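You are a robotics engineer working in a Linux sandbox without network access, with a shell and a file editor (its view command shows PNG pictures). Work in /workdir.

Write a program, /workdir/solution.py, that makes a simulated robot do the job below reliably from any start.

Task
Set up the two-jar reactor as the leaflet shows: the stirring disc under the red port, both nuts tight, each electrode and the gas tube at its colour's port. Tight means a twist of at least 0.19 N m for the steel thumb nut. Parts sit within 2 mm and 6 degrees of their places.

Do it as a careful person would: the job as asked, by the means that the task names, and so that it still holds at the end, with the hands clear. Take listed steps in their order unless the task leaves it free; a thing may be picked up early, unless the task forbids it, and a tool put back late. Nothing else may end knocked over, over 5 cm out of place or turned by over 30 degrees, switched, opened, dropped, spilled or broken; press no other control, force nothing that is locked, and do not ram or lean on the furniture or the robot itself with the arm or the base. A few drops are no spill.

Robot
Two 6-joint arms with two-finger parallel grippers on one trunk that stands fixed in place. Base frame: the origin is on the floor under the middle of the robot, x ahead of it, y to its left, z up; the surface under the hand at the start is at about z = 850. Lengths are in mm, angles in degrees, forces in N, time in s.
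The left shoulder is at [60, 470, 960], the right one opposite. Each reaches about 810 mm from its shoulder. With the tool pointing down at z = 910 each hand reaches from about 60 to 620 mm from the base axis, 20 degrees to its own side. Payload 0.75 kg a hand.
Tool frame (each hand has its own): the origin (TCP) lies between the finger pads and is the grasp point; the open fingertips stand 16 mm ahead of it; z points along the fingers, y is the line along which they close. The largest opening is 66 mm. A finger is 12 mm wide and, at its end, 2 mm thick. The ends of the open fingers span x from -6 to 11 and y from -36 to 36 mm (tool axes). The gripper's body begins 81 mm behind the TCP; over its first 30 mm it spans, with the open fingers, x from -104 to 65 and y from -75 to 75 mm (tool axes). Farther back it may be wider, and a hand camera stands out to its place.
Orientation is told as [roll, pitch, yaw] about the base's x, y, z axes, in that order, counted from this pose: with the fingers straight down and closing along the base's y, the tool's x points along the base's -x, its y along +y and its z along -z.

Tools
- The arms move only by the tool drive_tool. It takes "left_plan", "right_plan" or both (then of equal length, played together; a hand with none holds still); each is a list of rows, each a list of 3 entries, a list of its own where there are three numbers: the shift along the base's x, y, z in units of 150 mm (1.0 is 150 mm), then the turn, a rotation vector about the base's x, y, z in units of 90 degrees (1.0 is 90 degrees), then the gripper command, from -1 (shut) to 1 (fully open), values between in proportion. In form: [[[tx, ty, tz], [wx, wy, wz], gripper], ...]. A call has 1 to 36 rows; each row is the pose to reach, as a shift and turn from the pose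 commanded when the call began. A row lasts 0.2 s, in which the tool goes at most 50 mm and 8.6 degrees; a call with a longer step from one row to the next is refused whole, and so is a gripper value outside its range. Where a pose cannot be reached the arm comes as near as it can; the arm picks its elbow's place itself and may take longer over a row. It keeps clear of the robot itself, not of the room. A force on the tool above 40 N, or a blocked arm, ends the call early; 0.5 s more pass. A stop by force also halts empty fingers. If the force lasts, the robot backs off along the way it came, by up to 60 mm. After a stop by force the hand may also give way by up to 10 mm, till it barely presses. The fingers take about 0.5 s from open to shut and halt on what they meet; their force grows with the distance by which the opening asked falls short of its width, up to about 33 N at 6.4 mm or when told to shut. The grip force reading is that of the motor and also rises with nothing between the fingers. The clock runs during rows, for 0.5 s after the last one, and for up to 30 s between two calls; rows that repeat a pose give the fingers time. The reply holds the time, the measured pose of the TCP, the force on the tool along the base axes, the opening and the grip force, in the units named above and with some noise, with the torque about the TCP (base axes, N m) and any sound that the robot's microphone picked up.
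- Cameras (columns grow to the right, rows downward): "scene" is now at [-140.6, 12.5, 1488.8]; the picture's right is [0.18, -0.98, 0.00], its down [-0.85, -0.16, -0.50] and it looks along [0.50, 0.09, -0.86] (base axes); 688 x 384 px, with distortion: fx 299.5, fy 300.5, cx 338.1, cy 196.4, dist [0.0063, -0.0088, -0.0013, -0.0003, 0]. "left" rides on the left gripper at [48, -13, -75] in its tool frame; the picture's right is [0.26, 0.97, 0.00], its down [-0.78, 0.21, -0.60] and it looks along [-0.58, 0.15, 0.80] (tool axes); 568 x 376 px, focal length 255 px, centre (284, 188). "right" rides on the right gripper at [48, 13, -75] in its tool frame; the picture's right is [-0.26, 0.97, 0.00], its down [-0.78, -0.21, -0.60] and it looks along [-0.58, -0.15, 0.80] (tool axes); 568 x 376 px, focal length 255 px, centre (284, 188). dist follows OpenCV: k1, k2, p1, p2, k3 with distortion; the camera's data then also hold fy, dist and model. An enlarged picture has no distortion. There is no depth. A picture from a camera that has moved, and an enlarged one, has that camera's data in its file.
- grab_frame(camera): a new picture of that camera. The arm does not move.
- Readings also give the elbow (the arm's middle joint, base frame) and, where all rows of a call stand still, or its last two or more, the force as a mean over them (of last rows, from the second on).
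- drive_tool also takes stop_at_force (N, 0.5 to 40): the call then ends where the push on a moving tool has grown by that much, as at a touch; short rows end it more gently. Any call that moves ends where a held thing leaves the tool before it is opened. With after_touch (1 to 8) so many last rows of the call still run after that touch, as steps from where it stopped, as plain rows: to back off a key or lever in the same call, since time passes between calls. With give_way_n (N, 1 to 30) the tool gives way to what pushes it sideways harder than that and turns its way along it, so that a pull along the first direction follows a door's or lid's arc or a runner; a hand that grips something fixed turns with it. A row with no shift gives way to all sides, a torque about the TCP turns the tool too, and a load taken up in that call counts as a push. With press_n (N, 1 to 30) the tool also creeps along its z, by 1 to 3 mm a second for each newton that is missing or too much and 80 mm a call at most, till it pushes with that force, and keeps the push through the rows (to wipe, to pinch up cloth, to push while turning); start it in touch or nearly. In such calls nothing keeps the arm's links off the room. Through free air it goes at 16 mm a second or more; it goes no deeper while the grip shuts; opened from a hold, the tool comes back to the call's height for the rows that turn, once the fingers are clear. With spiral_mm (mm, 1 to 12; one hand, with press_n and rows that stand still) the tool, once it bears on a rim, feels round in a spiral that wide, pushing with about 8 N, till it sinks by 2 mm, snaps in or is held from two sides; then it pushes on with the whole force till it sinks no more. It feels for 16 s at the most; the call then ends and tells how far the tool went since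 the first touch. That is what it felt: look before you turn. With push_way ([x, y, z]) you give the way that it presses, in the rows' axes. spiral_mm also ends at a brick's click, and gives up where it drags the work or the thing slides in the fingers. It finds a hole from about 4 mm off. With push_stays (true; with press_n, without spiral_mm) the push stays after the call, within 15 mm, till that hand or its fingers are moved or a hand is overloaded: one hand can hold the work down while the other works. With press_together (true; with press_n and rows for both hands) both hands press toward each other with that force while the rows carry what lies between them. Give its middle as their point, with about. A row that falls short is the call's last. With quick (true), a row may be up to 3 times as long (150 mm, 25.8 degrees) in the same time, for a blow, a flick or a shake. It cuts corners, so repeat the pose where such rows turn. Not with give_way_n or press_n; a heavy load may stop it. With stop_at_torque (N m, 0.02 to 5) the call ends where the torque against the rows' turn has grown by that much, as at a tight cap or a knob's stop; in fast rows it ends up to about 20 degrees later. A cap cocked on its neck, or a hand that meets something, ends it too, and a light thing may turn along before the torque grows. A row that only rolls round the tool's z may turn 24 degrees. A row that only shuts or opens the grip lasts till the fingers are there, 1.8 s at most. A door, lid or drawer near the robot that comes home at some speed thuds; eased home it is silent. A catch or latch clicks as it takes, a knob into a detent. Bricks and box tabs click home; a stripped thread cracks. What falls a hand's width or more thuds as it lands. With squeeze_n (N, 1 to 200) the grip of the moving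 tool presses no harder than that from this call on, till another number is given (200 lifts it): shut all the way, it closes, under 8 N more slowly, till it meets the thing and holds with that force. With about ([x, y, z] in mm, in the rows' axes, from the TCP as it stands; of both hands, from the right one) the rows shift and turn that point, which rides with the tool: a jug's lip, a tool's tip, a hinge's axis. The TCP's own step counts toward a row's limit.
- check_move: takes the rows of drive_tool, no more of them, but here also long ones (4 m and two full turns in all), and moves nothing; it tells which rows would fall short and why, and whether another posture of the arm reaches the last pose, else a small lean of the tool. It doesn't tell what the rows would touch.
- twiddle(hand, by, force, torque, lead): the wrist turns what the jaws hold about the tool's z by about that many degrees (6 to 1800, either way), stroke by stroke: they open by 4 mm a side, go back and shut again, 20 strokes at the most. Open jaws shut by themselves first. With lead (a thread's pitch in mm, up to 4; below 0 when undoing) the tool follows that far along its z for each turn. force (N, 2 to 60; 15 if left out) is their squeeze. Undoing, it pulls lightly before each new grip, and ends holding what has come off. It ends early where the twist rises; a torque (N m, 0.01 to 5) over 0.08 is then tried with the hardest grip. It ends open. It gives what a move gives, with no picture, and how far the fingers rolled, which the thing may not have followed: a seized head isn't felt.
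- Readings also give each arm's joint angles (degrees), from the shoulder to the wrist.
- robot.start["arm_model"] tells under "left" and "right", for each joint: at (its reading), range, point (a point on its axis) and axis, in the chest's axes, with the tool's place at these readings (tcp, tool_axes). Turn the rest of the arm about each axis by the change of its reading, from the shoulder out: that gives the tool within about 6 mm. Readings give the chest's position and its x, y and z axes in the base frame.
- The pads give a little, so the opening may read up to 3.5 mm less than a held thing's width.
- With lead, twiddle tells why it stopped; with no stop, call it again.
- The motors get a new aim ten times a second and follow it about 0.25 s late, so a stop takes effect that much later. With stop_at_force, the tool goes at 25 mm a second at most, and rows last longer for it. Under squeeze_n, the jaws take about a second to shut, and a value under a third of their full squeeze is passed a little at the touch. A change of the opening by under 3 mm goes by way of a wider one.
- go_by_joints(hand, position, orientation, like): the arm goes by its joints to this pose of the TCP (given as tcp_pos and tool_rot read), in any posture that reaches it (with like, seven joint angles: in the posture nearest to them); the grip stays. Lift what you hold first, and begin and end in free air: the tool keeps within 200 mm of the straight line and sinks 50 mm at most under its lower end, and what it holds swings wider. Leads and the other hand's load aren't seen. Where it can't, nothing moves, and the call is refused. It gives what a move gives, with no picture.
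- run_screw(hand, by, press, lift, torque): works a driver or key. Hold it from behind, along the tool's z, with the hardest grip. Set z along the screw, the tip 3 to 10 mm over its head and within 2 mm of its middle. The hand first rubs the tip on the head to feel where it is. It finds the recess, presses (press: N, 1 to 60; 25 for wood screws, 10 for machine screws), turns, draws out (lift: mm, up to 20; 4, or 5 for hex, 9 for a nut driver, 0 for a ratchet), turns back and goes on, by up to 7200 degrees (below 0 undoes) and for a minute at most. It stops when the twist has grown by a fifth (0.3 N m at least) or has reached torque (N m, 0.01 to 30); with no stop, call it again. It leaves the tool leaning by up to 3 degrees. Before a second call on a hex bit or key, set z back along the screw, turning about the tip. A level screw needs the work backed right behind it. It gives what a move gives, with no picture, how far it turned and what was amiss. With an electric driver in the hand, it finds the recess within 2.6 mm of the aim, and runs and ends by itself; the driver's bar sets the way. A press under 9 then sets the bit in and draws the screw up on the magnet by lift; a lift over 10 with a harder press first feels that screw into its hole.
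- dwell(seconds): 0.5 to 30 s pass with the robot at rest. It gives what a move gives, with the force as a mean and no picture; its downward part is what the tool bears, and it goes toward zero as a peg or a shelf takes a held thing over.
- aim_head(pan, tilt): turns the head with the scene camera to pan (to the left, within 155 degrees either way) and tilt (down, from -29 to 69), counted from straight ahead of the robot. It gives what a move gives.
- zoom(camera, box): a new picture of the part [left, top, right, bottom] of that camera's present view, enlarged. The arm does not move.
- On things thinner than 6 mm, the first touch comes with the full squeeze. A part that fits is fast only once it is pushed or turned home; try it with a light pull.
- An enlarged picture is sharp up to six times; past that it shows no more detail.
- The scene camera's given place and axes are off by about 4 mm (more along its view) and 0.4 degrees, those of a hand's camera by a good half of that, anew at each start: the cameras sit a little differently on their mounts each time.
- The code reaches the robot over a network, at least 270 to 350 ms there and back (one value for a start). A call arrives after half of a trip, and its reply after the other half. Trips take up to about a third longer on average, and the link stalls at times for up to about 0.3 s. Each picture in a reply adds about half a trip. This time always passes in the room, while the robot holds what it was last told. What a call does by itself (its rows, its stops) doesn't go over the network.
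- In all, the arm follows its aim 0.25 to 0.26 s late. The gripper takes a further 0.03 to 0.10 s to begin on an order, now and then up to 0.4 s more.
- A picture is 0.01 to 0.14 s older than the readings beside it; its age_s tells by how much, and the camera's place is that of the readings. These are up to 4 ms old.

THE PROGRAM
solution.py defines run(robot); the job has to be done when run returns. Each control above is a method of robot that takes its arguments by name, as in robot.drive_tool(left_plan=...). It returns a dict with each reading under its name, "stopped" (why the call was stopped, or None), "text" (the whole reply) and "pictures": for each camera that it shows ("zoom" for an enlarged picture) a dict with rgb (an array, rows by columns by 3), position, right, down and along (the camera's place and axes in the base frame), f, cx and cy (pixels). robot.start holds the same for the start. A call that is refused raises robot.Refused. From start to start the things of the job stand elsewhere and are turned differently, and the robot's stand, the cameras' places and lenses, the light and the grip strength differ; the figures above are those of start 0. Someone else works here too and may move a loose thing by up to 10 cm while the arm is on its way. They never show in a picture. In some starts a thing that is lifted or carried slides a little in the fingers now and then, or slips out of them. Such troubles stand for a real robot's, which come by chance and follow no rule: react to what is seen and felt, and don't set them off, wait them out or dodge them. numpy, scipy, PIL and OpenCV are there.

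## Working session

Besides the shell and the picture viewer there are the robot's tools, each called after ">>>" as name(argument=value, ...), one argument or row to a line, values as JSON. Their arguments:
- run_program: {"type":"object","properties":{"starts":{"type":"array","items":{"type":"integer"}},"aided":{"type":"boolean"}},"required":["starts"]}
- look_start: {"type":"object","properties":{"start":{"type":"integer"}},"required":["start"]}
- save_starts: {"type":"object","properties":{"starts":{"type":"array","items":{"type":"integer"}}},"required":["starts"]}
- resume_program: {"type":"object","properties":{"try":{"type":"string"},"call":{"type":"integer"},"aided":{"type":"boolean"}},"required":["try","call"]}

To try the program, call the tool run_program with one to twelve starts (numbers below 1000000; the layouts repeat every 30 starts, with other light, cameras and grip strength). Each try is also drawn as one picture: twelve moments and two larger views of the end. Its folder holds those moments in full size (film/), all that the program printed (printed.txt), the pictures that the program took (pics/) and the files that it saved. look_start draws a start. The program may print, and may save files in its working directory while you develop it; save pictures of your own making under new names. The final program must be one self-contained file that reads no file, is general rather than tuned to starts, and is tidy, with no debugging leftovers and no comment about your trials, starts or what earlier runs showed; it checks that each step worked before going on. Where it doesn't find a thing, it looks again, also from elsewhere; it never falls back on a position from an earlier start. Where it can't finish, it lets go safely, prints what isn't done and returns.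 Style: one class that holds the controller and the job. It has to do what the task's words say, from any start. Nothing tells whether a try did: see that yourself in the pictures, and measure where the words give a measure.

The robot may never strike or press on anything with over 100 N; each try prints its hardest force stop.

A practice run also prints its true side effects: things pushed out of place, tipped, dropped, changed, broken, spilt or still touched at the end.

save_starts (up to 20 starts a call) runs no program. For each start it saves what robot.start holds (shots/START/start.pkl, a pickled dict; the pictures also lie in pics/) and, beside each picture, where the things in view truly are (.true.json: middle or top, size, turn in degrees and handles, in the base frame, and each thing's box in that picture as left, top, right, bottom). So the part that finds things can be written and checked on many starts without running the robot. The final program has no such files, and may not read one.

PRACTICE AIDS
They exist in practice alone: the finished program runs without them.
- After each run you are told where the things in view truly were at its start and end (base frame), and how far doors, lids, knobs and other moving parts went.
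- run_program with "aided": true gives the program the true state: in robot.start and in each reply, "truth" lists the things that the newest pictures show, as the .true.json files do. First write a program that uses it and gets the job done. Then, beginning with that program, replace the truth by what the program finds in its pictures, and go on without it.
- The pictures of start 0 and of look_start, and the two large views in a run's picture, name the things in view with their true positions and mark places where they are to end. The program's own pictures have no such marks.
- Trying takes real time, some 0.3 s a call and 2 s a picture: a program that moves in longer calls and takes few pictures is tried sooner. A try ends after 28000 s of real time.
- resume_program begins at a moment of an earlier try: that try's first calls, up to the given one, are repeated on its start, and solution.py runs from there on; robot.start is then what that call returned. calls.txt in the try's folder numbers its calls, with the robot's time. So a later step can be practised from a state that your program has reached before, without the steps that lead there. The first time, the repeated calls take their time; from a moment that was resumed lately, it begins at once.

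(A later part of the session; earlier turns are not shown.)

>>> run_program(
  starts=[90,91,92,93,94,95,96,97,98,99,100,101],
)

```text
start 90: the program ran to its end; ended at 1764 s after 1043 calls; force stops 0; side effects: none; picture: runs/043_start90/film.png
truly, at the start (base frame, mm): cell jar middle [257.0, 287.0, 891.0], turned -3.0 degrees; sealing collar middle [342.0, 473.0, 857.0], turned 102.0 degrees; cell jar middle [341.0, 171.0, 891.0], turned 94.0 degrees; sealing collar middle [386.0, 379.0, 863.0], turned -17.0 degrees; stirring disc middle [323.0, 330.0, 861.0], turned 68.0 degrees; cell lid middle [243.0, -255.0, 861.0], turned -90.0 degrees; bushing middle [329.0, 226.0, 865.0], turned 105.0 degrees; bushing middle [214.0, 59.0, 865.0], turned 155.0 degrees; bushing middle [435.0, -191.0, 859.0], turned 172.0 degrees; working electrode middle [380.0, -345.0, 912.0], turned -90.0 degrees; reference electrode middle [380.0, -165.0, 912.0], turned -90.0 degrees; counter electrode middle [380.0, -225.0, 912.0], turned -90.0 degrees; gas tube middle [380.0, -285.0, 915.0], turned -90.0 degrees; salt bridge middle [322.0, -255.0, 930.0], turned -90.0 degrees; steel thumb nut middle [368.0, 107.0, 862.0], turned 74.0 degrees; steel thumb nut middle [387.0, -117.0, 862.0], turned -25.0 degrees
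truly, at the end (base frame, mm): cell jar middle [286.0, -41.0, 905.0], turned -63.0 degrees; sealing collar middle [286.0, -41.0, 940.0], turned -66.0 degrees; cell jar middle [287.0, 62.0, 905.0], turned 157.0 degrees; sealing collar middle [287.0, 63.0, 940.0], turned 29.0 degrees; stirring disc middle [287.0, 63.0, 879.0], turned 68.0 degrees; cell lid middle [285.0, 10.0, 953.0], turned -90.0 degrees; bushing middle [300.0, 68.0, 958.0], turned 112.0 degrees; bushing middle [271.0, 68.0, 958.0], turned 157.0 degrees; bushing middle [271.0, -50.0, 958.0], turned 29.0 degrees; working electrode middle [271.0, 68.0, 946.0], turned -151.0 degrees; reference electrode middle [300.0, 68.0, 946.0], turned -29.0 degrees; counter electrode middle [271.0, -50.0, 946.0], turned -60.0 degrees; gas tube middle [299.0, -49.0, 940.0], turned -45.0 degrees; salt bridge middle [286.0, 9.0, 955.0], turned -90.0 degrees; steel thumb nut middle [286.0, 108.0, 965.0], turned -169.0 degrees; steel thumb nut middle [285.0, -88.0, 965.0], turned 43.0 degrees
A nut is tightened with 0.29 N m.
Mishap at 1105 s: the nut does not get tight.
A nut is tightened with 0.25 N m.
All steps of the leaflet are done.

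start 91: the program ran to its end; ended at 1744 s after 1085 calls; force stops 0; side effects: none; picture: runs/043_start91/film.png
truly, at the start (base frame, mm): cell jar middle [378.0, 298.0, 891.0], turned -40.0 degrees; sealing collar middle [379.0, 439.0, 863.0], turned 55.0 degrees; cell jar middle [491.0, 229.0, 891.0], turned -28.0 degrees; sealing collar middle [524.0, 431.0, 863.0], turned 49.0 degrees; cell lid middle [393.0, -205.0, 861.0], turned -90.0 degrees; bushing middle [537.0, 60.0, 868.0], turned -70.0 degrees; bushing middle [378.0, 191.0, 865.0], turned 80.0 degrees; bushing middle [349.0, -6.0, 865.0], turned -178.0 degrees; working electrode middle [530.0, -295.0, 912.0], turned -90.0 degrees; reference electrode middle [530.0, -115.0, 912.0], turned -90.0 degrees; counter electrode middle [530.0, -175.0, 912.0], turned -90.0 degrees; gas tube middle [530.0, -235.0, 915.0], turned -90.0 degrees; salt bridge middle [472.0, -205.0, 930.0], turned -90.0 degrees; steel thumb nut middle [530.0, 165.0, 862.0], turned -90.0 degrees; notebook middle [480.0, -645.0, 856.0], turned -94.0 degrees; jar stand middle [435.0, 60.0, 913.0], turned -90.0 degrees
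truly, at the end (base frame, mm): cell jar middle [436.0, 6.0, 905.0], turned -115.0 degrees; sealing collar middle [437.0, 6.0, 940.0], turned -56.0 degrees; cell jar middle [437.0, 110.0, 905.0], turned 46.0 degrees; stirring disc middle [438.0, 111.0, 879.0], turned 170.0 degrees; cell lid middle [437.0, 57.0, 953.0], turned -90.0 degrees; bushing middle [450.0, 116.0, 958.0], turned -113.0 degrees; bushing middle [423.0, 117.0, 958.0], turned 68.0 degrees; bushing middle [422.0, -2.0, 958.0], turned 112.0 degrees; working electrode middle [423.0, 117.0, 946.0], turned -127.0 degrees; reference electrode middle [450.0, 116.0, 946.0], turned -53.0 degrees; counter electrode middle [422.0, -1.0, 946.0], turned -151.0 degrees; gas tube middle [450.0, -2.0, 940.0], turned -137.0 degrees; salt bridge middle [436.0, 57.0, 955.0], turned -90.0 degrees; steel thumb nut middle [436.0, 156.0, 965.0], turned -97.0 degrees; steel thumb nut middle [436.0, -40.0, 965.0], turned 7.0 degrees; notebook middle [480.0, -645.0, 856.0], turned -94.0 degrees
A nut is tightened with 0.29 N m.
A nut is tightened with 0.29 N m.
All steps of the leaflet are done.

start 92: the program ran to its end; ended at 1863 s after 1094 calls; force stops 0; side effects: none; picture: runs/043_start92/film.png
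truly, at the start (base frame, mm): cell jar middle [357.0, 190.0, 891.0], turned -90.0 degrees; sealing collar middle [339.0, 317.0, 863.0], turned 94.0 degrees; cell jar middle [455.0, 190.0, 891.0], turned -90.0 degrees; sealing collar middle [431.0, 302.0, 863.0], turned -114.0 degrees; stirring disc middle [383.0, 408.0, 858.0], turned 29.0 degrees; cell lid middle [369.0, -293.0, 861.0], turned 91.0 degrees; bushing middle [454.0, -19.0, 864.0], turned -96.0 degrees; bushing middle [309.0, 107.0, 865.0], turned 59.0 degrees; reference electrode middle [480.0, -165.0, 912.0], turned -90.0 degrees; counter electrode middle [480.0, -225.0, 912.0], turned -90.0 degrees; gas tube middle [480.0, -285.0, 915.0], turned -90.0 degrees; salt bridge middle [422.0, -255.0, 930.0], turned -90.0 degrees; steel thumb nut middle [480.0, 115.0, 862.0], turned -90.0 degrees; steel thumb nut middle [458.0, -88.0, 862.0], turned 178.0 degrees; jar stand middle [385.0, 10.0, 913.0], turned -90.0 degrees; set-up board middle [405.0, 10.0, 891.0], turned -90.0 degrees
truly, at the end (base frame, mm): cell jar middle [384.0, -43.0, 905.0], turned -152.0 degrees; sealing collar middle [384.0, 62.0, 940.0], turned 152.0 degrees; cell jar middle [384.0, 61.0, 905.0], turned -32.0 degrees; sealing collar middle [384.0, -44.0, 940.0], turned 141.0 degrees; cell lid middle [385.0, 9.0, 953.0], turned -90.0 degrees; bushing middle [372.0, 67.0, 958.0], turned -23.0 degrees; bushing middle [400.0, 67.0, 958.0], turned 67.0 degrees; working electrode middle [372.0, 67.0, 946.0], turned -159.0 degrees; reference electrode middle [400.0, 67.0, 946.0], turned -172.0 degrees; counter electrode middle [370.0, -51.0, 946.0], turned -45.0 degrees; gas tube middle [398.0, -51.0, 940.0], turned -46.0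 degrees; salt bridge middle [385.0, 10.0, 955.0], turned -90.0 degrees; steel thumb nut middle [385.0, 107.0, 965.0], turned -141.0 degrees; steel thumb nut middle [383.0, -89.0, 965.0], turned 157.0 degrees; notebook middle [430.0, -695.0, 856.0], turned -94.0 degrees
A nut is tightened with 0.28 N m.
A nut is tightened with 0.29 N m.
All steps of the leaflet are done.

start 93: the program ran to its end; ended at 1737 s after 1035 calls; force stops 0; side effects: none; picture: runs/043_start93/film.png
truly, at the start (base frame, mm): cell jar middle [357.0, 140.0, 891.0], turned -90.0 degrees; sealing collar middle [460.0, 226.0, 863.0], turned 175.0 degrees; cell jar middle [447.0, 149.0, 891.0], turned 96.0 degrees; sealing collar middle [379.0, 401.0, 857.0], turned -96.0 degrees; cell lid middle [356.0, -339.0, 861.0], turned 75.0 degrees; bushing middle [301.0, 221.0, 865.0], turned 172.0 degrees; bushing middle [307.0, 136.0, 865.0], turned -84.0 degrees; working electrode middle [480.0, -395.0, 912.0], turned -90.0 degrees; reference electrode middle [480.0, -215.0, 912.0], turned -90.0 degrees; counter electrode middle [480.0, -275.0, 912.0], turned -90.0 degrees; gas tube middle [480.0, -335.0, 915.0], turned -90.0 degrees; salt bridge middle [422.0, -305.0, 930.0], turned -90.0 degrees; steel thumb nut middle [471.0, 46.0, 862.0], turned -104.0 degrees; steel thumb nut middle [480.0, -145.0, 862.0], turned -90.0 degrees; set-up board middle [405.0, -40.0, 891.0], turned -90.0 degrees; jar stand middle [385.0, -40.0, 913.0], turned -90.0 degrees
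truly, at the end (base frame, mm): cell jar middle [385.0, -92.0, 905.0], turned -153.0 degrees; sealing collar middle [385.0, -92.0, 940.0], turned 69.0 degrees; cell jar middle [386.0, 12.0, 905.0], turned 37.0 degrees; sealing collar middle [387.0, 12.0, 940.0], turned -26.0 degrees; stirring disc middle [387.0, 13.0, 879.0], turned -29.0 degrees; cell lid middle [386.0, -39.0, 953.0], turned -91.0 degrees; bushing middle [401.0, 20.0, 958.0], turned 107.0 degrees; bushing middle [372.0, 19.0, 958.0], turned -112.0 degrees; working electrode middle [372.0, 19.0, 946.0], turned -107.0 degrees; reference electrode middle [401.0, 20.0, 946.0], turned -18.0 degrees; counter electrode middle [370.0, -98.0, 946.0], turned -74.0 degrees; gas tube middle [399.0, -98.0, 940.0], turned -76.0 degrees; salt bridge middle [385.0, -39.0, 955.0], turned -91.0 degrees; steel thumb nut middle [384.0, -137.0, 965.0], turned -113.0 degrees; steel thumb nut middle [386.0, 59.0, 965.0], turned -78.0 degrees; notebook middle [430.0, -745.0, 856.0], turned -94.0 degrees
Mishap at 448 s: the collar is not where it was.
A nut is tightened with 0.30 N m.
A nut is tightened with 0.28 N m.
All steps of the leaflet are done.

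start 94: the program ran to its end; ended at 2001 s after 1164 calls; force stops 2, the hardest at 49 N; side effects: none; picture: runs/043_start94/film.png
truly, at the start (base frame, mm): cell jar middle [369.0, 182.0, 891.0], turned -70.0 degrees; sealing collar middle [334.0, 334.0, 863.0], turned 36.0 degrees; cell jar middle [474.0, 200.0, 891.0], turned -5.0 degrees; sealing collar middle [395.0, 482.0, 857.0], turned 54.0 degrees; stirring disc middle [424.0, 324.0, 861.0], turned -50.0 degrees; cell lid middle [352.0, -318.0, 861.0], turned 98.0 degrees; bushing middle [396.0, -151.0, 865.0], turned -89.0 degrees; bushing middle [485.0, 288.0, 865.0], turned -88.0 degrees; bushing middle [487.0, -40.0, 868.0], turned -90.0 degrees; working electrode middle [480.0, -345.0, 912.0], turned -90.0 degrees; reference electrode middle [480.0, -165.0, 912.0], turned -90.0 degrees; counter electrode middle [480.0, -225.0, 912.0], turned -90.0 degrees; gas tube middle [480.0, -285.0, 915.0], turned -90.0 degrees; salt bridge middle [422.0, -255.0, 930.0], turned -90.0 degrees; steel thumb nut middle [480.0, 115.0, 862.0], turned -90.0 degrees; steel thumb nut middle [480.0, -95.0, 862.0], turned -90.0 degrees
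truly, at the end (base frame, mm): cell jar middle [386.0, -41.0, 905.0], turned -131.0 degrees; sealing collar middle [386.0, -42.0, 940.0], turned -70.0 degrees; cell jar middle [385.0, 63.0, 905.0], turned 55.0 degrees; stirring disc middle [391.0, 67.0, 879.0], turned 147.0 degrees; cell lid middle [386.0, 10.0, 953.0], turned -90.0 degrees; bushing middle [371.0, 68.0, 958.0], turned -71.0 degrees; bushing middle [400.0, 69.0, 958.0], turned 158.0 degrees; bushing middle [372.0, -50.0, 958.0], turned -1.0 degrees; working electrode middle [371.0, 68.0, 946.0], turned -134.0 degrees; reference electrode middle [400.0, 69.0, 946.0], turned 179.0 degrees; counter electrode middle [372.0, -50.0, 946.0], turned -60.0 degrees; gas tube middle [400.0, -50.0, 940.0], turned -44.0 degrees; salt bridge middle [386.0, 9.0, 955.0], turned -89.0 degrees; steel thumb nut middle [384.0, 109.0, 965.0], turned -143.0 degrees; steel thumb nut middle [386.0, -87.0, 965.0], turned -33.0 degrees; notebook middle [430.0, -695.0, 856.0], turned -94.0 degrees
Mishap at 209 s: the fingers missed the bushing.
A nut is tightened with 0.29 N m.
A nut is tightened with 0.31 N m.
Mishap at 1284 s: the bushing has slid too deep into the fingers.
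Mishap at 1330 s: the bushing slipped out of the fingers.
All steps of the leaflet are done.

start 95: the program ran to its end; ended at 1569 s after 944 calls; force stops 0; side effects: none; picture: runs/043_start95/film.png
truly, at the start (base frame, mm): cell jar middle [357.0, 190.0, 891.0], turned -90.0 degrees; sealing collar middle [339.0, 351.0, 863.0], turned 21.0 degrees; cell jar middle [446.0, 224.0, 891.0], turned 138.0 degrees; sealing collar middle [488.0, 374.0, 863.0], turned -75.0 degrees; stirring disc middle [371.0, 459.0, 855.0], turned 46.0 degrees; cell lid middle [319.0, -252.0, 861.0], turned -90.0 degrees; bushing middle [447.0, 4.0, 865.0], turned 49.0 degrees; bushing middle [389.0, -152.0, 865.0], turned 126.0 degrees; working electrode middle [480.0, -345.0, 912.0], turned -90.0 degrees; reference electrode middle [480.0, -165.0, 912.0], turned -90.0 degrees; counter electrode middle [480.0, -225.0, 912.0], turned -90.0 degrees; gas tube middle [480.0, -285.0, 915.0], turned -90.0 degrees; salt bridge middle [422.0, -255.0, 930.0], turned -90.0 degrees; steel thumb nut middle [478.0, 126.0, 862.0], turned 101.0 degrees; steel thumb nut middle [457.0, -94.0, 862.0], turned -20.0 degrees; set-up board middle [405.0, 10.0, 891.0], turned -90.0 degrees
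truly, at the end (base frame, mm): cell jar middle [383.0, -43.0, 905.0], turned -150.0 degrees; sealing collar middle [384.0, -43.0, 940.0], turned -84.0 degrees; cell jar middle [386.0, 60.0, 905.0], turned -164.0 degrees; sealing collar middle [386.0, 60.0, 940.0], turned -32.0 degrees; cell lid middle [385.0, 8.0, 953.0], turned -91.0 degrees; bushing middle [400.0, 68.0, 958.0], turned 112.0 degrees; bushing middle [373.0, 67.0, 958.0], turned 156.0 degrees; bushing middle [371.0, -51.0, 958.0], turned -58.0 degrees; working electrode middle [373.0, 67.0, 946.0], turned -136.0 degrees; reference electrode middle [400.0, 68.0, 946.0], turned -156.0 degrees; counter electrode middle [371.0, -51.0, 946.0], turned -58.0 degrees; gas tube middle [397.0, -50.0, 940.0], turned -46.0 degrees; salt bridge middle [385.0, 8.0, 955.0], turned -91.0 degrees; steel thumb nut middle [386.0, 106.0, 965.0], turned 61.0 degrees; steel thumb nut middle [383.0, -90.0, 965.0], turned -40.0 degrees; notebook middle [430.0, -695.0, 856.0], turned -94.0 degrees
A nut is tightened with 0.32 N m.
A nut is tightened with 0.28 N m.
All steps of the leaflet are done.

start 96: the program ran to its end; ended at 1599 s after 978 calls; force stops 0; side effects: none; picture: runs/043_start96/film.png
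truly, at the start (base frame, mm): cell jar middle [251.0, 173.0, 891.0], turned -132.0 degrees; sealing collar middle [231.0, 328.0, 863.0], turned -160.0 degrees; cell jar middle [362.0, 299.0, 891.0], turned 39.0 degrees; sealing collar middle [345.0, 465.0, 857.0], turned -42.0 degrees; stirring disc middle [305.0, 362.0, 861.0], turned -90.0 degrees; cell lid middle [243.0, -255.0, 861.0], turned -90.0 degrees; bushing middle [352.0, 55.0, 865.0], turned 134.0 degrees; bushing middle [353.0, -54.0, 865.0], turned 32.0 degrees; working electrode middle [380.0, -345.0, 912.0], turned -90.0 degrees; reference electrode middle [380.0, -165.0, 912.0], turned -90.0 degrees; counter electrode middle [380.0, -225.0, 912.0], turned -90.0 degrees; gas tube middle [380.0, -285.0, 915.0], turned -90.0 degrees; salt bridge middle [322.0, -255.0, 930.0], turned -90.0 degrees; steel thumb nut middle [380.0, 115.0, 862.0], turned -90.0 degrees; steel thumb nut middle [380.0, -95.0, 862.0], turned -90.0 degrees; jar stand middle [285.0, 10.0, 913.0], turned -90.0 degrees
truly, at the end (base frame, mm): cell jar middle [284.0, -42.0, 905.0], turned 169.0 degrees; sealing collar middle [284.0, 62.0, 940.0], turned -83.0 degrees; cell jar middle [285.0, 62.0, 905.0], turned 101.0 degrees; sealing collar middle [284.0, -43.0, 940.0], turned -141.0 degrees; stirring disc middle [285.0, 62.0, 879.0], turned -90.0 degrees; cell lid middle [284.0, 10.0, 953.0], turned -90.0 degrees; bushing middle [298.0, 68.0, 958.0], turned -42.0 degrees; bushing middle [270.0, 68.0, 958.0], turned -68.0 degrees; working electrode middle [270.0, 67.0, 946.0], turned -149.0 degrees; reference electrode middle [298.0, 68.0, 946.0], turned -30.0 degrees; counter electrode middle [270.0, -49.0, 946.0],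 turned -59.0 degrees; gas tube middle [298.0, -50.0, 940.0], turned -45.0 degrees; salt bridge middle [284.0, 9.0, 955.0], turned -90.0 degrees; steel thumb nut middle [285.0, 108.0, 965.0], turned 174.0 degrees; steel thumb nut middle [285.0, -88.0, 965.0], turned -37.0 degrees; notebook middle [330.0, -695.0, 856.0], turned -94.0 degrees
A nut is tightened with 0.29 N m.
A nut is tightened with 0.31 N m.
All steps of the leaflet are done.

start 97: the program ran to its end; ended at 1505 s after 912 calls; force stops 0; side effects: none; picture: runs/043_start97/film.png
truly, at the start (base frame, mm): cell jar middle [221.0, 399.0, 891.0], turned 99.0 degrees; sealing collar middle [229.0, 507.0, 862.0], turned 49.0 degrees; cell jar middle [355.0, 290.0, 891.0], turned -90.0 degrees; sealing collar middle [306.0, 397.0, 863.0], turned -152.0 degrees; stirring disc middle [338.0, 511.0, 855.0], turned -166.0 degrees; cell lid middle [243.0, -155.0, 861.0], turned -90.0 degrees; bushing middle [204.0, 311.0, 865.0], turned 76.0 degrees; bushing middle [220.0, 110.0, 865.0], turned 145.0 degrees; bushing middle [351.0, 96.0, 865.0], turned 137.0 degrees; working electrode middle [380.0, -245.0, 912.0], turned -90.0 degrees; reference electrode middle [380.0, -65.0, 912.0], turned -90.0 degrees; counter electrode middle [380.0, -125.0, 912.0], turned -90.0 degrees; gas tube middle [380.0, -185.0, 915.0], turned -90.0 degrees; salt bridge middle [322.0, -155.0, 930.0], turned -90.0 degrees; steel thumb nut middle [380.0, 215.0, 862.0], turned -90.0 degrees; steel thumb nut middle [365.0, 7.0, 862.0], turned 44.0 degrees
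truly, at the end (base frame, mm): cell jar middle [285.0, 161.0, 905.0], turned -156.0 degrees; cell jar middle [284.0, 57.0, 905.0], turned -46.0 degrees; stirring disc middle [285.0, 162.0, 879.0], turned -166.0 degrees; cell lid middle [283.0, 109.0, 953.0], turned -91.0 degrees; bushing middle [270.0, 168.0, 958.0], turned 105.0 degrees; bushing middle [298.0, 168.0, 958.0], turned 144.0 degrees; bushing middle [269.0, 50.0, 958.0], turned -35.0 degrees; working electrode middle [270.0, 169.0, 946.0], turned -136.0 degrees; reference electrode middle [298.0, 168.0, 946.0], turned -31.0 degrees; counter electrode middle [269.0, 50.0, 946.0], turned -62.0 degrees; gas tube middle [296.0, 50.0, 940.0], turned -151.0 degrees; salt bridge middle [284.0, 110.0, 955.0], turned -91.0 degrees; steel thumb nut middle [285.0, 208.0, 965.0], turned -170.0 degrees; steel thumb nut middle [283.0, 12.0, 965.0], turned 142.0 degrees; notebook middle [330.0, -595.0, 856.0], turned -94.0 degrees; medium stir bar middle [534.0, -535.0, 858.0], turned -96.0 degrees
A nut is tightened with 0.29 N m.
A nut is tightened with 0.29 N m.
All steps of the leaflet are done.

start 98: the program ran to its end; ended at 1603 s after 960 calls; force stops 0; side effects: none; picture: runs/043_start98/film.png
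truly, at the start (base frame, mm): cell jar middle [257.0, 240.0, 891.0], turned -90.0 degrees; sealing collar middle [266.0, 507.0, 857.0], turned -48.0 degrees; cell jar middle [355.0, 240.0, 891.0], turned -90.0 degrees; sealing collar middle [417.0, 419.0, 863.0], turned -98.0 degrees; stirring disc middle [323.0, 420.0, 861.0], turned -173.0 degrees; cell lid middle [243.0, -205.0, 861.0], turned -90.0 degrees; bushing middle [346.0, 107.0, 865.0], turned 179.0 degrees; bushing middle [450.0, -174.0, 859.0], turned 11.0 degrees; working electrode middle [380.0, -295.0, 912.0], turned -90.0 degrees; reference electrode middle [380.0, -115.0, 912.0], turned -90.0 degrees; counter electrode middle [380.0, -175.0, 912.0], turned -90.0 degrees; gas tube middle [380.0, -235.0, 915.0], turned -90.0 degrees; salt bridge middle [322.0, -205.0, 930.0], turned -90.0 degrees; steel thumb nut middle [380.0, 165.0, 862.0], turned -90.0 degrees; steel thumb nut middle [359.0, 50.0, 862.0], turned -168.0 degrees; two-jar reactor leaflet middle [517.0, 140.0, 983.0], turned -90.0 degrees
truly, at the end (base frame, mm): cell jar middle [286.0, 8.0, 905.0], turned -45.0 degrees; sealing collar middle [286.0, 112.0, 940.0], turned -18.0 degrees; cell jar middle [285.0, 112.0, 905.0], turned -30.0 degrees; sealing collar middle [286.0, 8.0, 940.0], turned -112.0 degrees; stirring disc middle [287.0, 112.0, 879.0], turned -173.0 degrees; cell lid middle [286.0, 60.0, 953.0], turned -90.0 degrees; bushing middle [299.0, 119.0, 958.0], turned 23.0 degrees; bushing middle [271.0, 119.0, 958.0], turned -66.0 degrees; working electrode middle [271.0, 119.0, 946.0], turned -126.0 degrees; reference electrode middle [299.0, 119.0, 946.0], turned -87.0 degrees; counter electrode middle [273.0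, 2.0, 946.0], turned -60.0 degrees; gas tube middle [301.0, 2.0, 940.0], turned -44.0 degrees; salt bridge middle [286.0, 59.0, 955.0], turned -89.0 degrees; steel thumb nut middle [285.0, 158.0, 965.0], turned -171.0 degrees; steel thumb nut middle [286.0, -38.0, 965.0], turned 173.0 degrees; notebook middle [330.0, -645.0, 856.0], turned -94.0 degrees
A nut is tightened with 0.33 N m.
A nut is tightened with 0.28 N m.
All steps of the leaflet are done.

start 99: the program ran to its end; ended at 1619 s after 961 calls; force stops 0; side effects: none; picture: runs/043_start99/film.png
truly, at the start (base frame, mm): cell jar middle [288.0, 233.0, 891.0], turned 30.0 degrees; sealing collar middle [369.0, 360.0, 863.0], turned 91.0 degrees; cell jar middle [405.0, 240.0, 891.0], turned -90.0 degrees; sealing collar middle [272.0, 432.0, 863.0], turned 29.0 degrees; stirring disc middle [355.0, 412.0, 861.0], turned -90.0 degrees; cell lid middle [293.0, -205.0, 861.0], turned -90.0 degrees; bushing middle [499.0, 378.0, 859.0], turned -83.0 degrees; bushing middle [262.0, 327.0, 865.0], turned 26.0 degrees; bushing middle [400.0, 23.0, 865.0], turned -45.0 degrees; working electrode middle [430.0, -295.0, 912.0], turned -90.0 degrees; reference electrode middle [430.0, -115.0, 912.0], turned -90.0 degrees; counter electrode middle [430.0, -175.0, 912.0], turned -90.0 degrees; gas tube middle [430.0, -235.0, 915.0], turned -90.0 degrees; salt bridge middle [372.0, -205.0, 930.0], turned -90.0 degrees; steel thumb nut middle [400.0, 129.0, 862.0], turned 87.0 degrees; steel thumb nut middle [430.0, -45.0, 862.0], turned -90.0 degrees
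truly, at the end (base frame, mm): cell jar middle [334.0, 7.0, 905.0], turned 90.0 degrees; cell jar middle [335.0, 111.0, 905.0], turned -32.0 degrees; sealing collar middle [335.0, 111.0, 940.0], turned 91.0 degrees; cell lid middle [334.0, 60.0, 953.0], turned -91.0 degrees; bushing middle [321.0, 119.0, 958.0], turned 22.0 degrees; bushing middle [350.0, 118.0, 958.0], turned 22.0 degrees; working electrode middle [321.0, 119.0, 946.0], turned -151.0 degrees; reference electrode middle [350.0, 118.0, 946.0], turned -101.0 degrees; counter electrode middle [318.0, 2.0, 946.0], turned -46.0 degrees; gas tube middle [347.0, 1.0, 940.0], turned -46.0 degrees; salt bridge middle [334.0, 61.0, 955.0], turned -91.0 degrees; steel thumb nut middle [333.0, -39.0, 965.0], turned 154.0 degrees; steel thumb nut middle [336.0, 157.0, 965.0], turned -14.0 degrees; notebook middle [380.0, -645.0, 856.0], turned -94.0 degrees; medium stir bar middle [584.0, -585.0, 858.0], turned -96.0 degrees; long stir bar middle [600.0, -585.0, 858.0], turned -88.0 degrees
A nut is tightened with 0.29 N m.
A nut is tightened with 0.32 N m.
All steps of the leaflet are done.

start 100: the program ran to its end; ended at 4335 s after 2331 calls; force stops 0; side effects: tc bushing is still touched; picture: runs/043_start100/film.png
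truly, at the start (base frame, mm): cell jar middle [407.0, 240.0, 891.0], turned -90.0 degrees; sealing collar middle [391.0, 438.0, 863.0], turned -178.0 degrees; cell jar middle [505.0, 240.0, 891.0], turned -90.0 degrees; sealing collar middle [477.0, 460.0, 862.0], turned 5.0 degrees; stirring disc middle [446.0, 336.0, 861.0], turned 149.0 degrees; cell lid middle [401.0, -263.0, 861.0], turned 101.0 degrees; bushing middle [529.0, 348.0, 865.0], turned -33.0 degrees; working electrode middle [530.0, -295.0, 912.0], turned -90.0 degrees; reference electrode middle [530.0, -115.0, 912.0], turned -90.0 degrees; counter electrode middle [530.0, -175.0, 912.0], turned -90.0 degrees; gas tube middle [530.0, -235.0, 915.0], turned -90.0 degrees; salt bridge middle [472.0, -205.0, 930.0], turned -90.0 degrees; steel thumb nut middle [530.0, 165.0, 862.0], turned -90.0 degrees; steel thumb nut middle [530.0, -45.0, 862.0], turned -90.0 degrees; notebook middle [480.0, -645.0, 856.0], turned -94.0 degrees; jar stand middle [435.0, 60.0, 913.0], turned -90.0 degrees
truly, at the end (base frame, mm): cell jar middle [413.0, 5.0, 905.0], turned -155.0 degrees; cell jar middle [422.0, 109.0, 905.0], turned -19.0 degrees; stirring disc middle [421.0, 108.0, 879.0], turned -125.0 degrees; cell lid middle [417.0, 57.0, 953.0], turned -95.0 degrees; bushing middle [407.0, 116.0, 958.0], turned -60.0 degrees; bushing middle [436.0, 115.0, 958.0], turned -143.0 degrees; working electrode middle [495.0, -302.0, 912.0], turned -93.0 degrees; reference electrode middle [504.0, -123.0, 912.0], turned -92.0 degrees; counter electrode middle [501.0, -183.0, 912.0], turned -92.0 degrees; gas tube middle [498.0, -243.0, 915.0], turned -93.0 degrees; salt bridge middle [442.0, -209.0, 930.0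], turned -93.0 degrees; steel thumb nut middle [410.0, -41.0, 965.0], turned 179.0 degrees; steel thumb nut middle [426.0, 155.0, 965.0], turned -37.0 degrees; notebook middle [480.0, -645.0, 856.0], turned -94.0 degrees
truly, parts that move: stirring speed knob turns from 0 (shut) to 280 (open) degrees: 0 at the start, 0 to 0 on the way, 0 at the end; heat knob turns from 0 (shut) to 280 (open) degrees: 0 at the start, 0 to 0 on the way, 0 at the end
Mishap at 236 s: the bushing slipped out of the fingers.
A nut is tightened with 0.27 N m.
A nut is tightened with 0.29 N m.
Mishap at 2497 s: a bushing is not found.
Mishap at 2947 s: a bushing is not found.
Mishap at 3387 s: a bushing is not found.
Mishap at 3866 s: a bushing is not found.
Mishap at 4316 s: a bushing is not found.
Stopped: 5 attempts have failed.
Not done: bushing, green, red, blue, yellow, bridge

start 101: the program ran to its end; ended at 1568 s after 958 calls; force stops 0; side effects: none; picture: runs/043_start101/film.png
truly, at the start (base frame, mm): cell jar middle [251.0, 213.0, 891.0], turned 11.0 degrees; sealing collar middle [222.0, 319.0, 863.0], turned 89.0 degrees; cell jar middle [355.0, 190.0, 891.0], turned -90.0 degrees; sealing collar middle [256.0, 404.0, 863.0], turned 17.0 degrees; stirring disc middle [325.0, 380.0, 861.0], turned -2.0 degrees; cell lid middle [243.0, -255.0, 861.0], turned -90.0 degrees; bushing middle [336.0, 309.0, 865.0], turned 22.0 degrees; bushing middle [451.0, -149.0, 859.0], turned 127.0 degrees; bushing middle [202.0, -33.0, 865.0], turned -44.0 degrees; working electrode middle [380.0, -345.0, 912.0], turned -90.0 degrees; reference electrode middle [380.0, -165.0, 912.0], turned -90.0 degrees; counter electrode middle [380.0, -225.0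, 912.0], turned -90.0 degrees; gas tube middle [380.0, -285.0, 915.0], turned -90.0 degrees; salt bridge middle [322.0, -255.0, 930.0], turned -90.0 degrees; steel thumb nut middle [359.0, 134.0, 862.0], turned -11.0 degrees; steel thumb nut middle [380.0, -95.0, 862.0], turned -90.0 degrees
truly, at the end (base frame, mm): cell jar middle [286.0, -43.0, 905.0], turned -49.0 degrees; sealing collar middle [286.0, -42.0, 940.0], turned -32.0 degrees; cell jar middle [286.0, 61.0, 905.0], turned -31.0 degrees; sealing collar middle [286.0, 61.0, 940.0], turned 78.0 degrees; stirring disc middle [287.0, 61.0, 879.0], turned -3.0 degrees; cell lid middle [286.0, 9.0, 953.0], turned -90.0 degrees; bushing middle [300.0, 67.0, 958.0], turned 22.0 degrees; bushing middle [272.0, 68.0, 958.0], turned -46.0 degrees; working electrode middle [272.0, 68.0, 946.0], turned -151.0 degrees; reference electrode middle [300.0, 67.0, 946.0], turned -30.0 degrees; counter electrode middle [271.0, -51.0, 946.0], turned -44.0 degrees; gas tube middle [300.0, -50.0, 940.0], turned -45.0 degrees; salt bridge middle [286.0, 8.0, 955.0], turned -90.0 degrees; steel thumb nut middle [286.0, 107.0, 965.0], turned 77.0 degrees; steel thumb nut middle [285.0, -89.0, 965.0], turned 144.0 degrees; notebook middle [330.0, -695.0, 856.0], turned -94.0 degrees
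A nut is tightened with 0.30 N m.
A nut is tightened with 0.29 N m.
All steps of the leaflet are done.
```

```bash
cd /workdir; cp -r runs/043_start100 keep/ 2>/dev/null; ls runs/043_start100; awk '$2<300' runs/043_start100/calls.txt | cut -c1-150 | sed -n 85,150p
```

```text
calls.txt
film
film.png
pics
printed.txt
solution.py
85 128.0 s drive_tool
86 129.5 s drive_tool
87 129.8 s zoom
88 132.0 s drive_tool
89 133.9 s drive_tool
90 135.8 s drive_tool
91 138.3 s drive_tool
92 140.2 s drive_tool
93 142.1 s drive_tool
94 143.9 s drive_tool
95 145.3 s drive_tool
96 147.2 s drive_tool
97 154.7 s drive_tool
98 156.0 s drive_tool
99 156.3 s zoom
100 157.0 s grab_frame
101 158.4 s drive_tool
102 160.8 s drive_tool
103 162.7 s drive_tool
104 164.1 s drive_tool
105 166.0 s drive_tool
106 175.3 s drive_tool
107 178.9 s drive_tool
108 179.2 s grab_frame
109 181.1 s drive_tool
110 182.8 s drive_tool
111 184.7 s drive_tool
112 186.5 s drive_tool
113 188.4 s drive_tool
114 190.3 s drive_tool
115 192.1 s drive_tool
116 196.4 s drive_tool
117 198.2 s drive_tool
118 199.8 s drive_tool
119 204.0 s drive_tool
120 204.3 s zoom
121 211.7 s drive_tool
122 212.0 s grab_frame
123 212.7 s zoom
124 214.4 s drive_tool
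125 216.1 s drive_tool
126 216.5 s zoom
127 218.6 s drive_tool
128 220.4 s drive_tool
129 222.3 s drive_tool
130 224.1 s drive_tool
131 226.0 s drive_tool
132 227.4 s drive_tool
133 229.3 s drive_tool
134 236.1 s drive_tool
135 237.4 s drive_tool
136 238.8 s drive_tool
137 240.4 s drive_tool
138 246.0 s drive_tool
139 246.3 s zoom
140 255.8 s drive_tool
141 256.1 s grab_frame
142 256.8 s zoom
143 257.5 s zoom
144 258.2 s zoom
145 258.9 s zoom
146 259.9 s zoom
147 262.4 s zoom
148 264.8 s zoom
149 267.3 s zoom
150 271.9 s drive_tool
```

View /workdir/runs/043_start100/film.png

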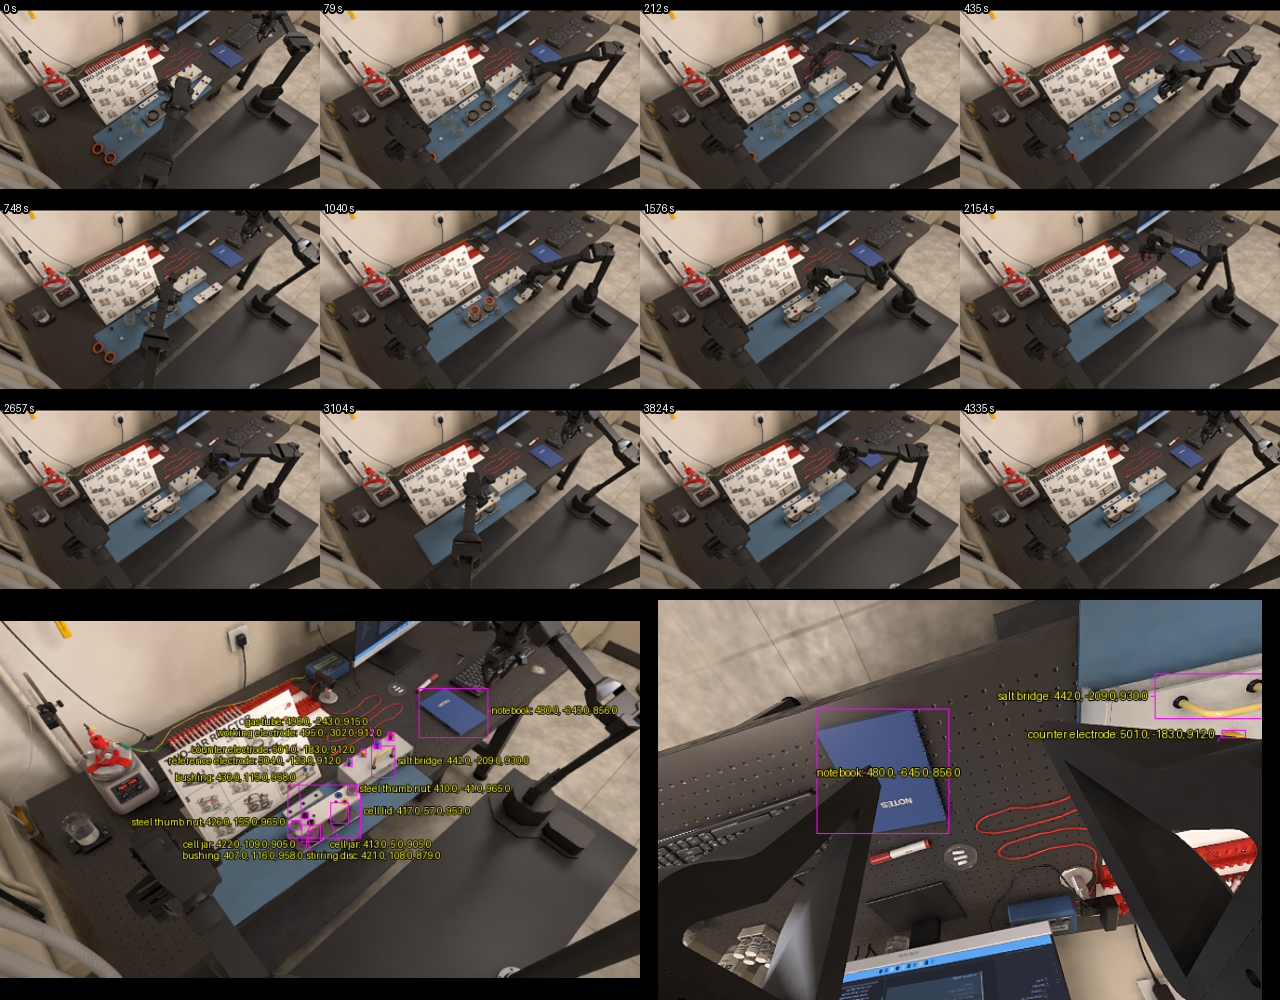

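View /workdir/runs/043_start94/film.png

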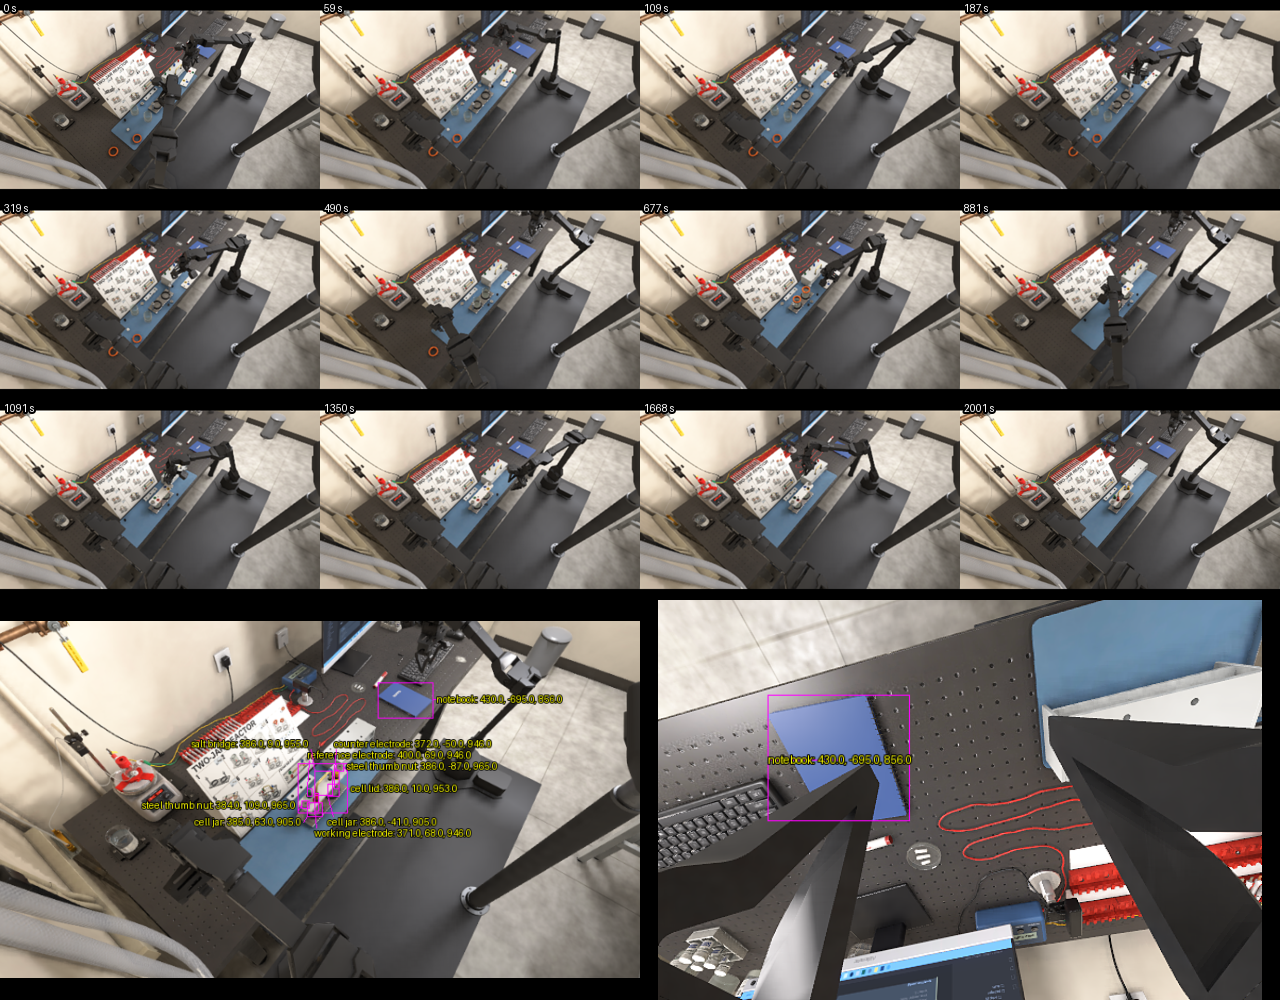

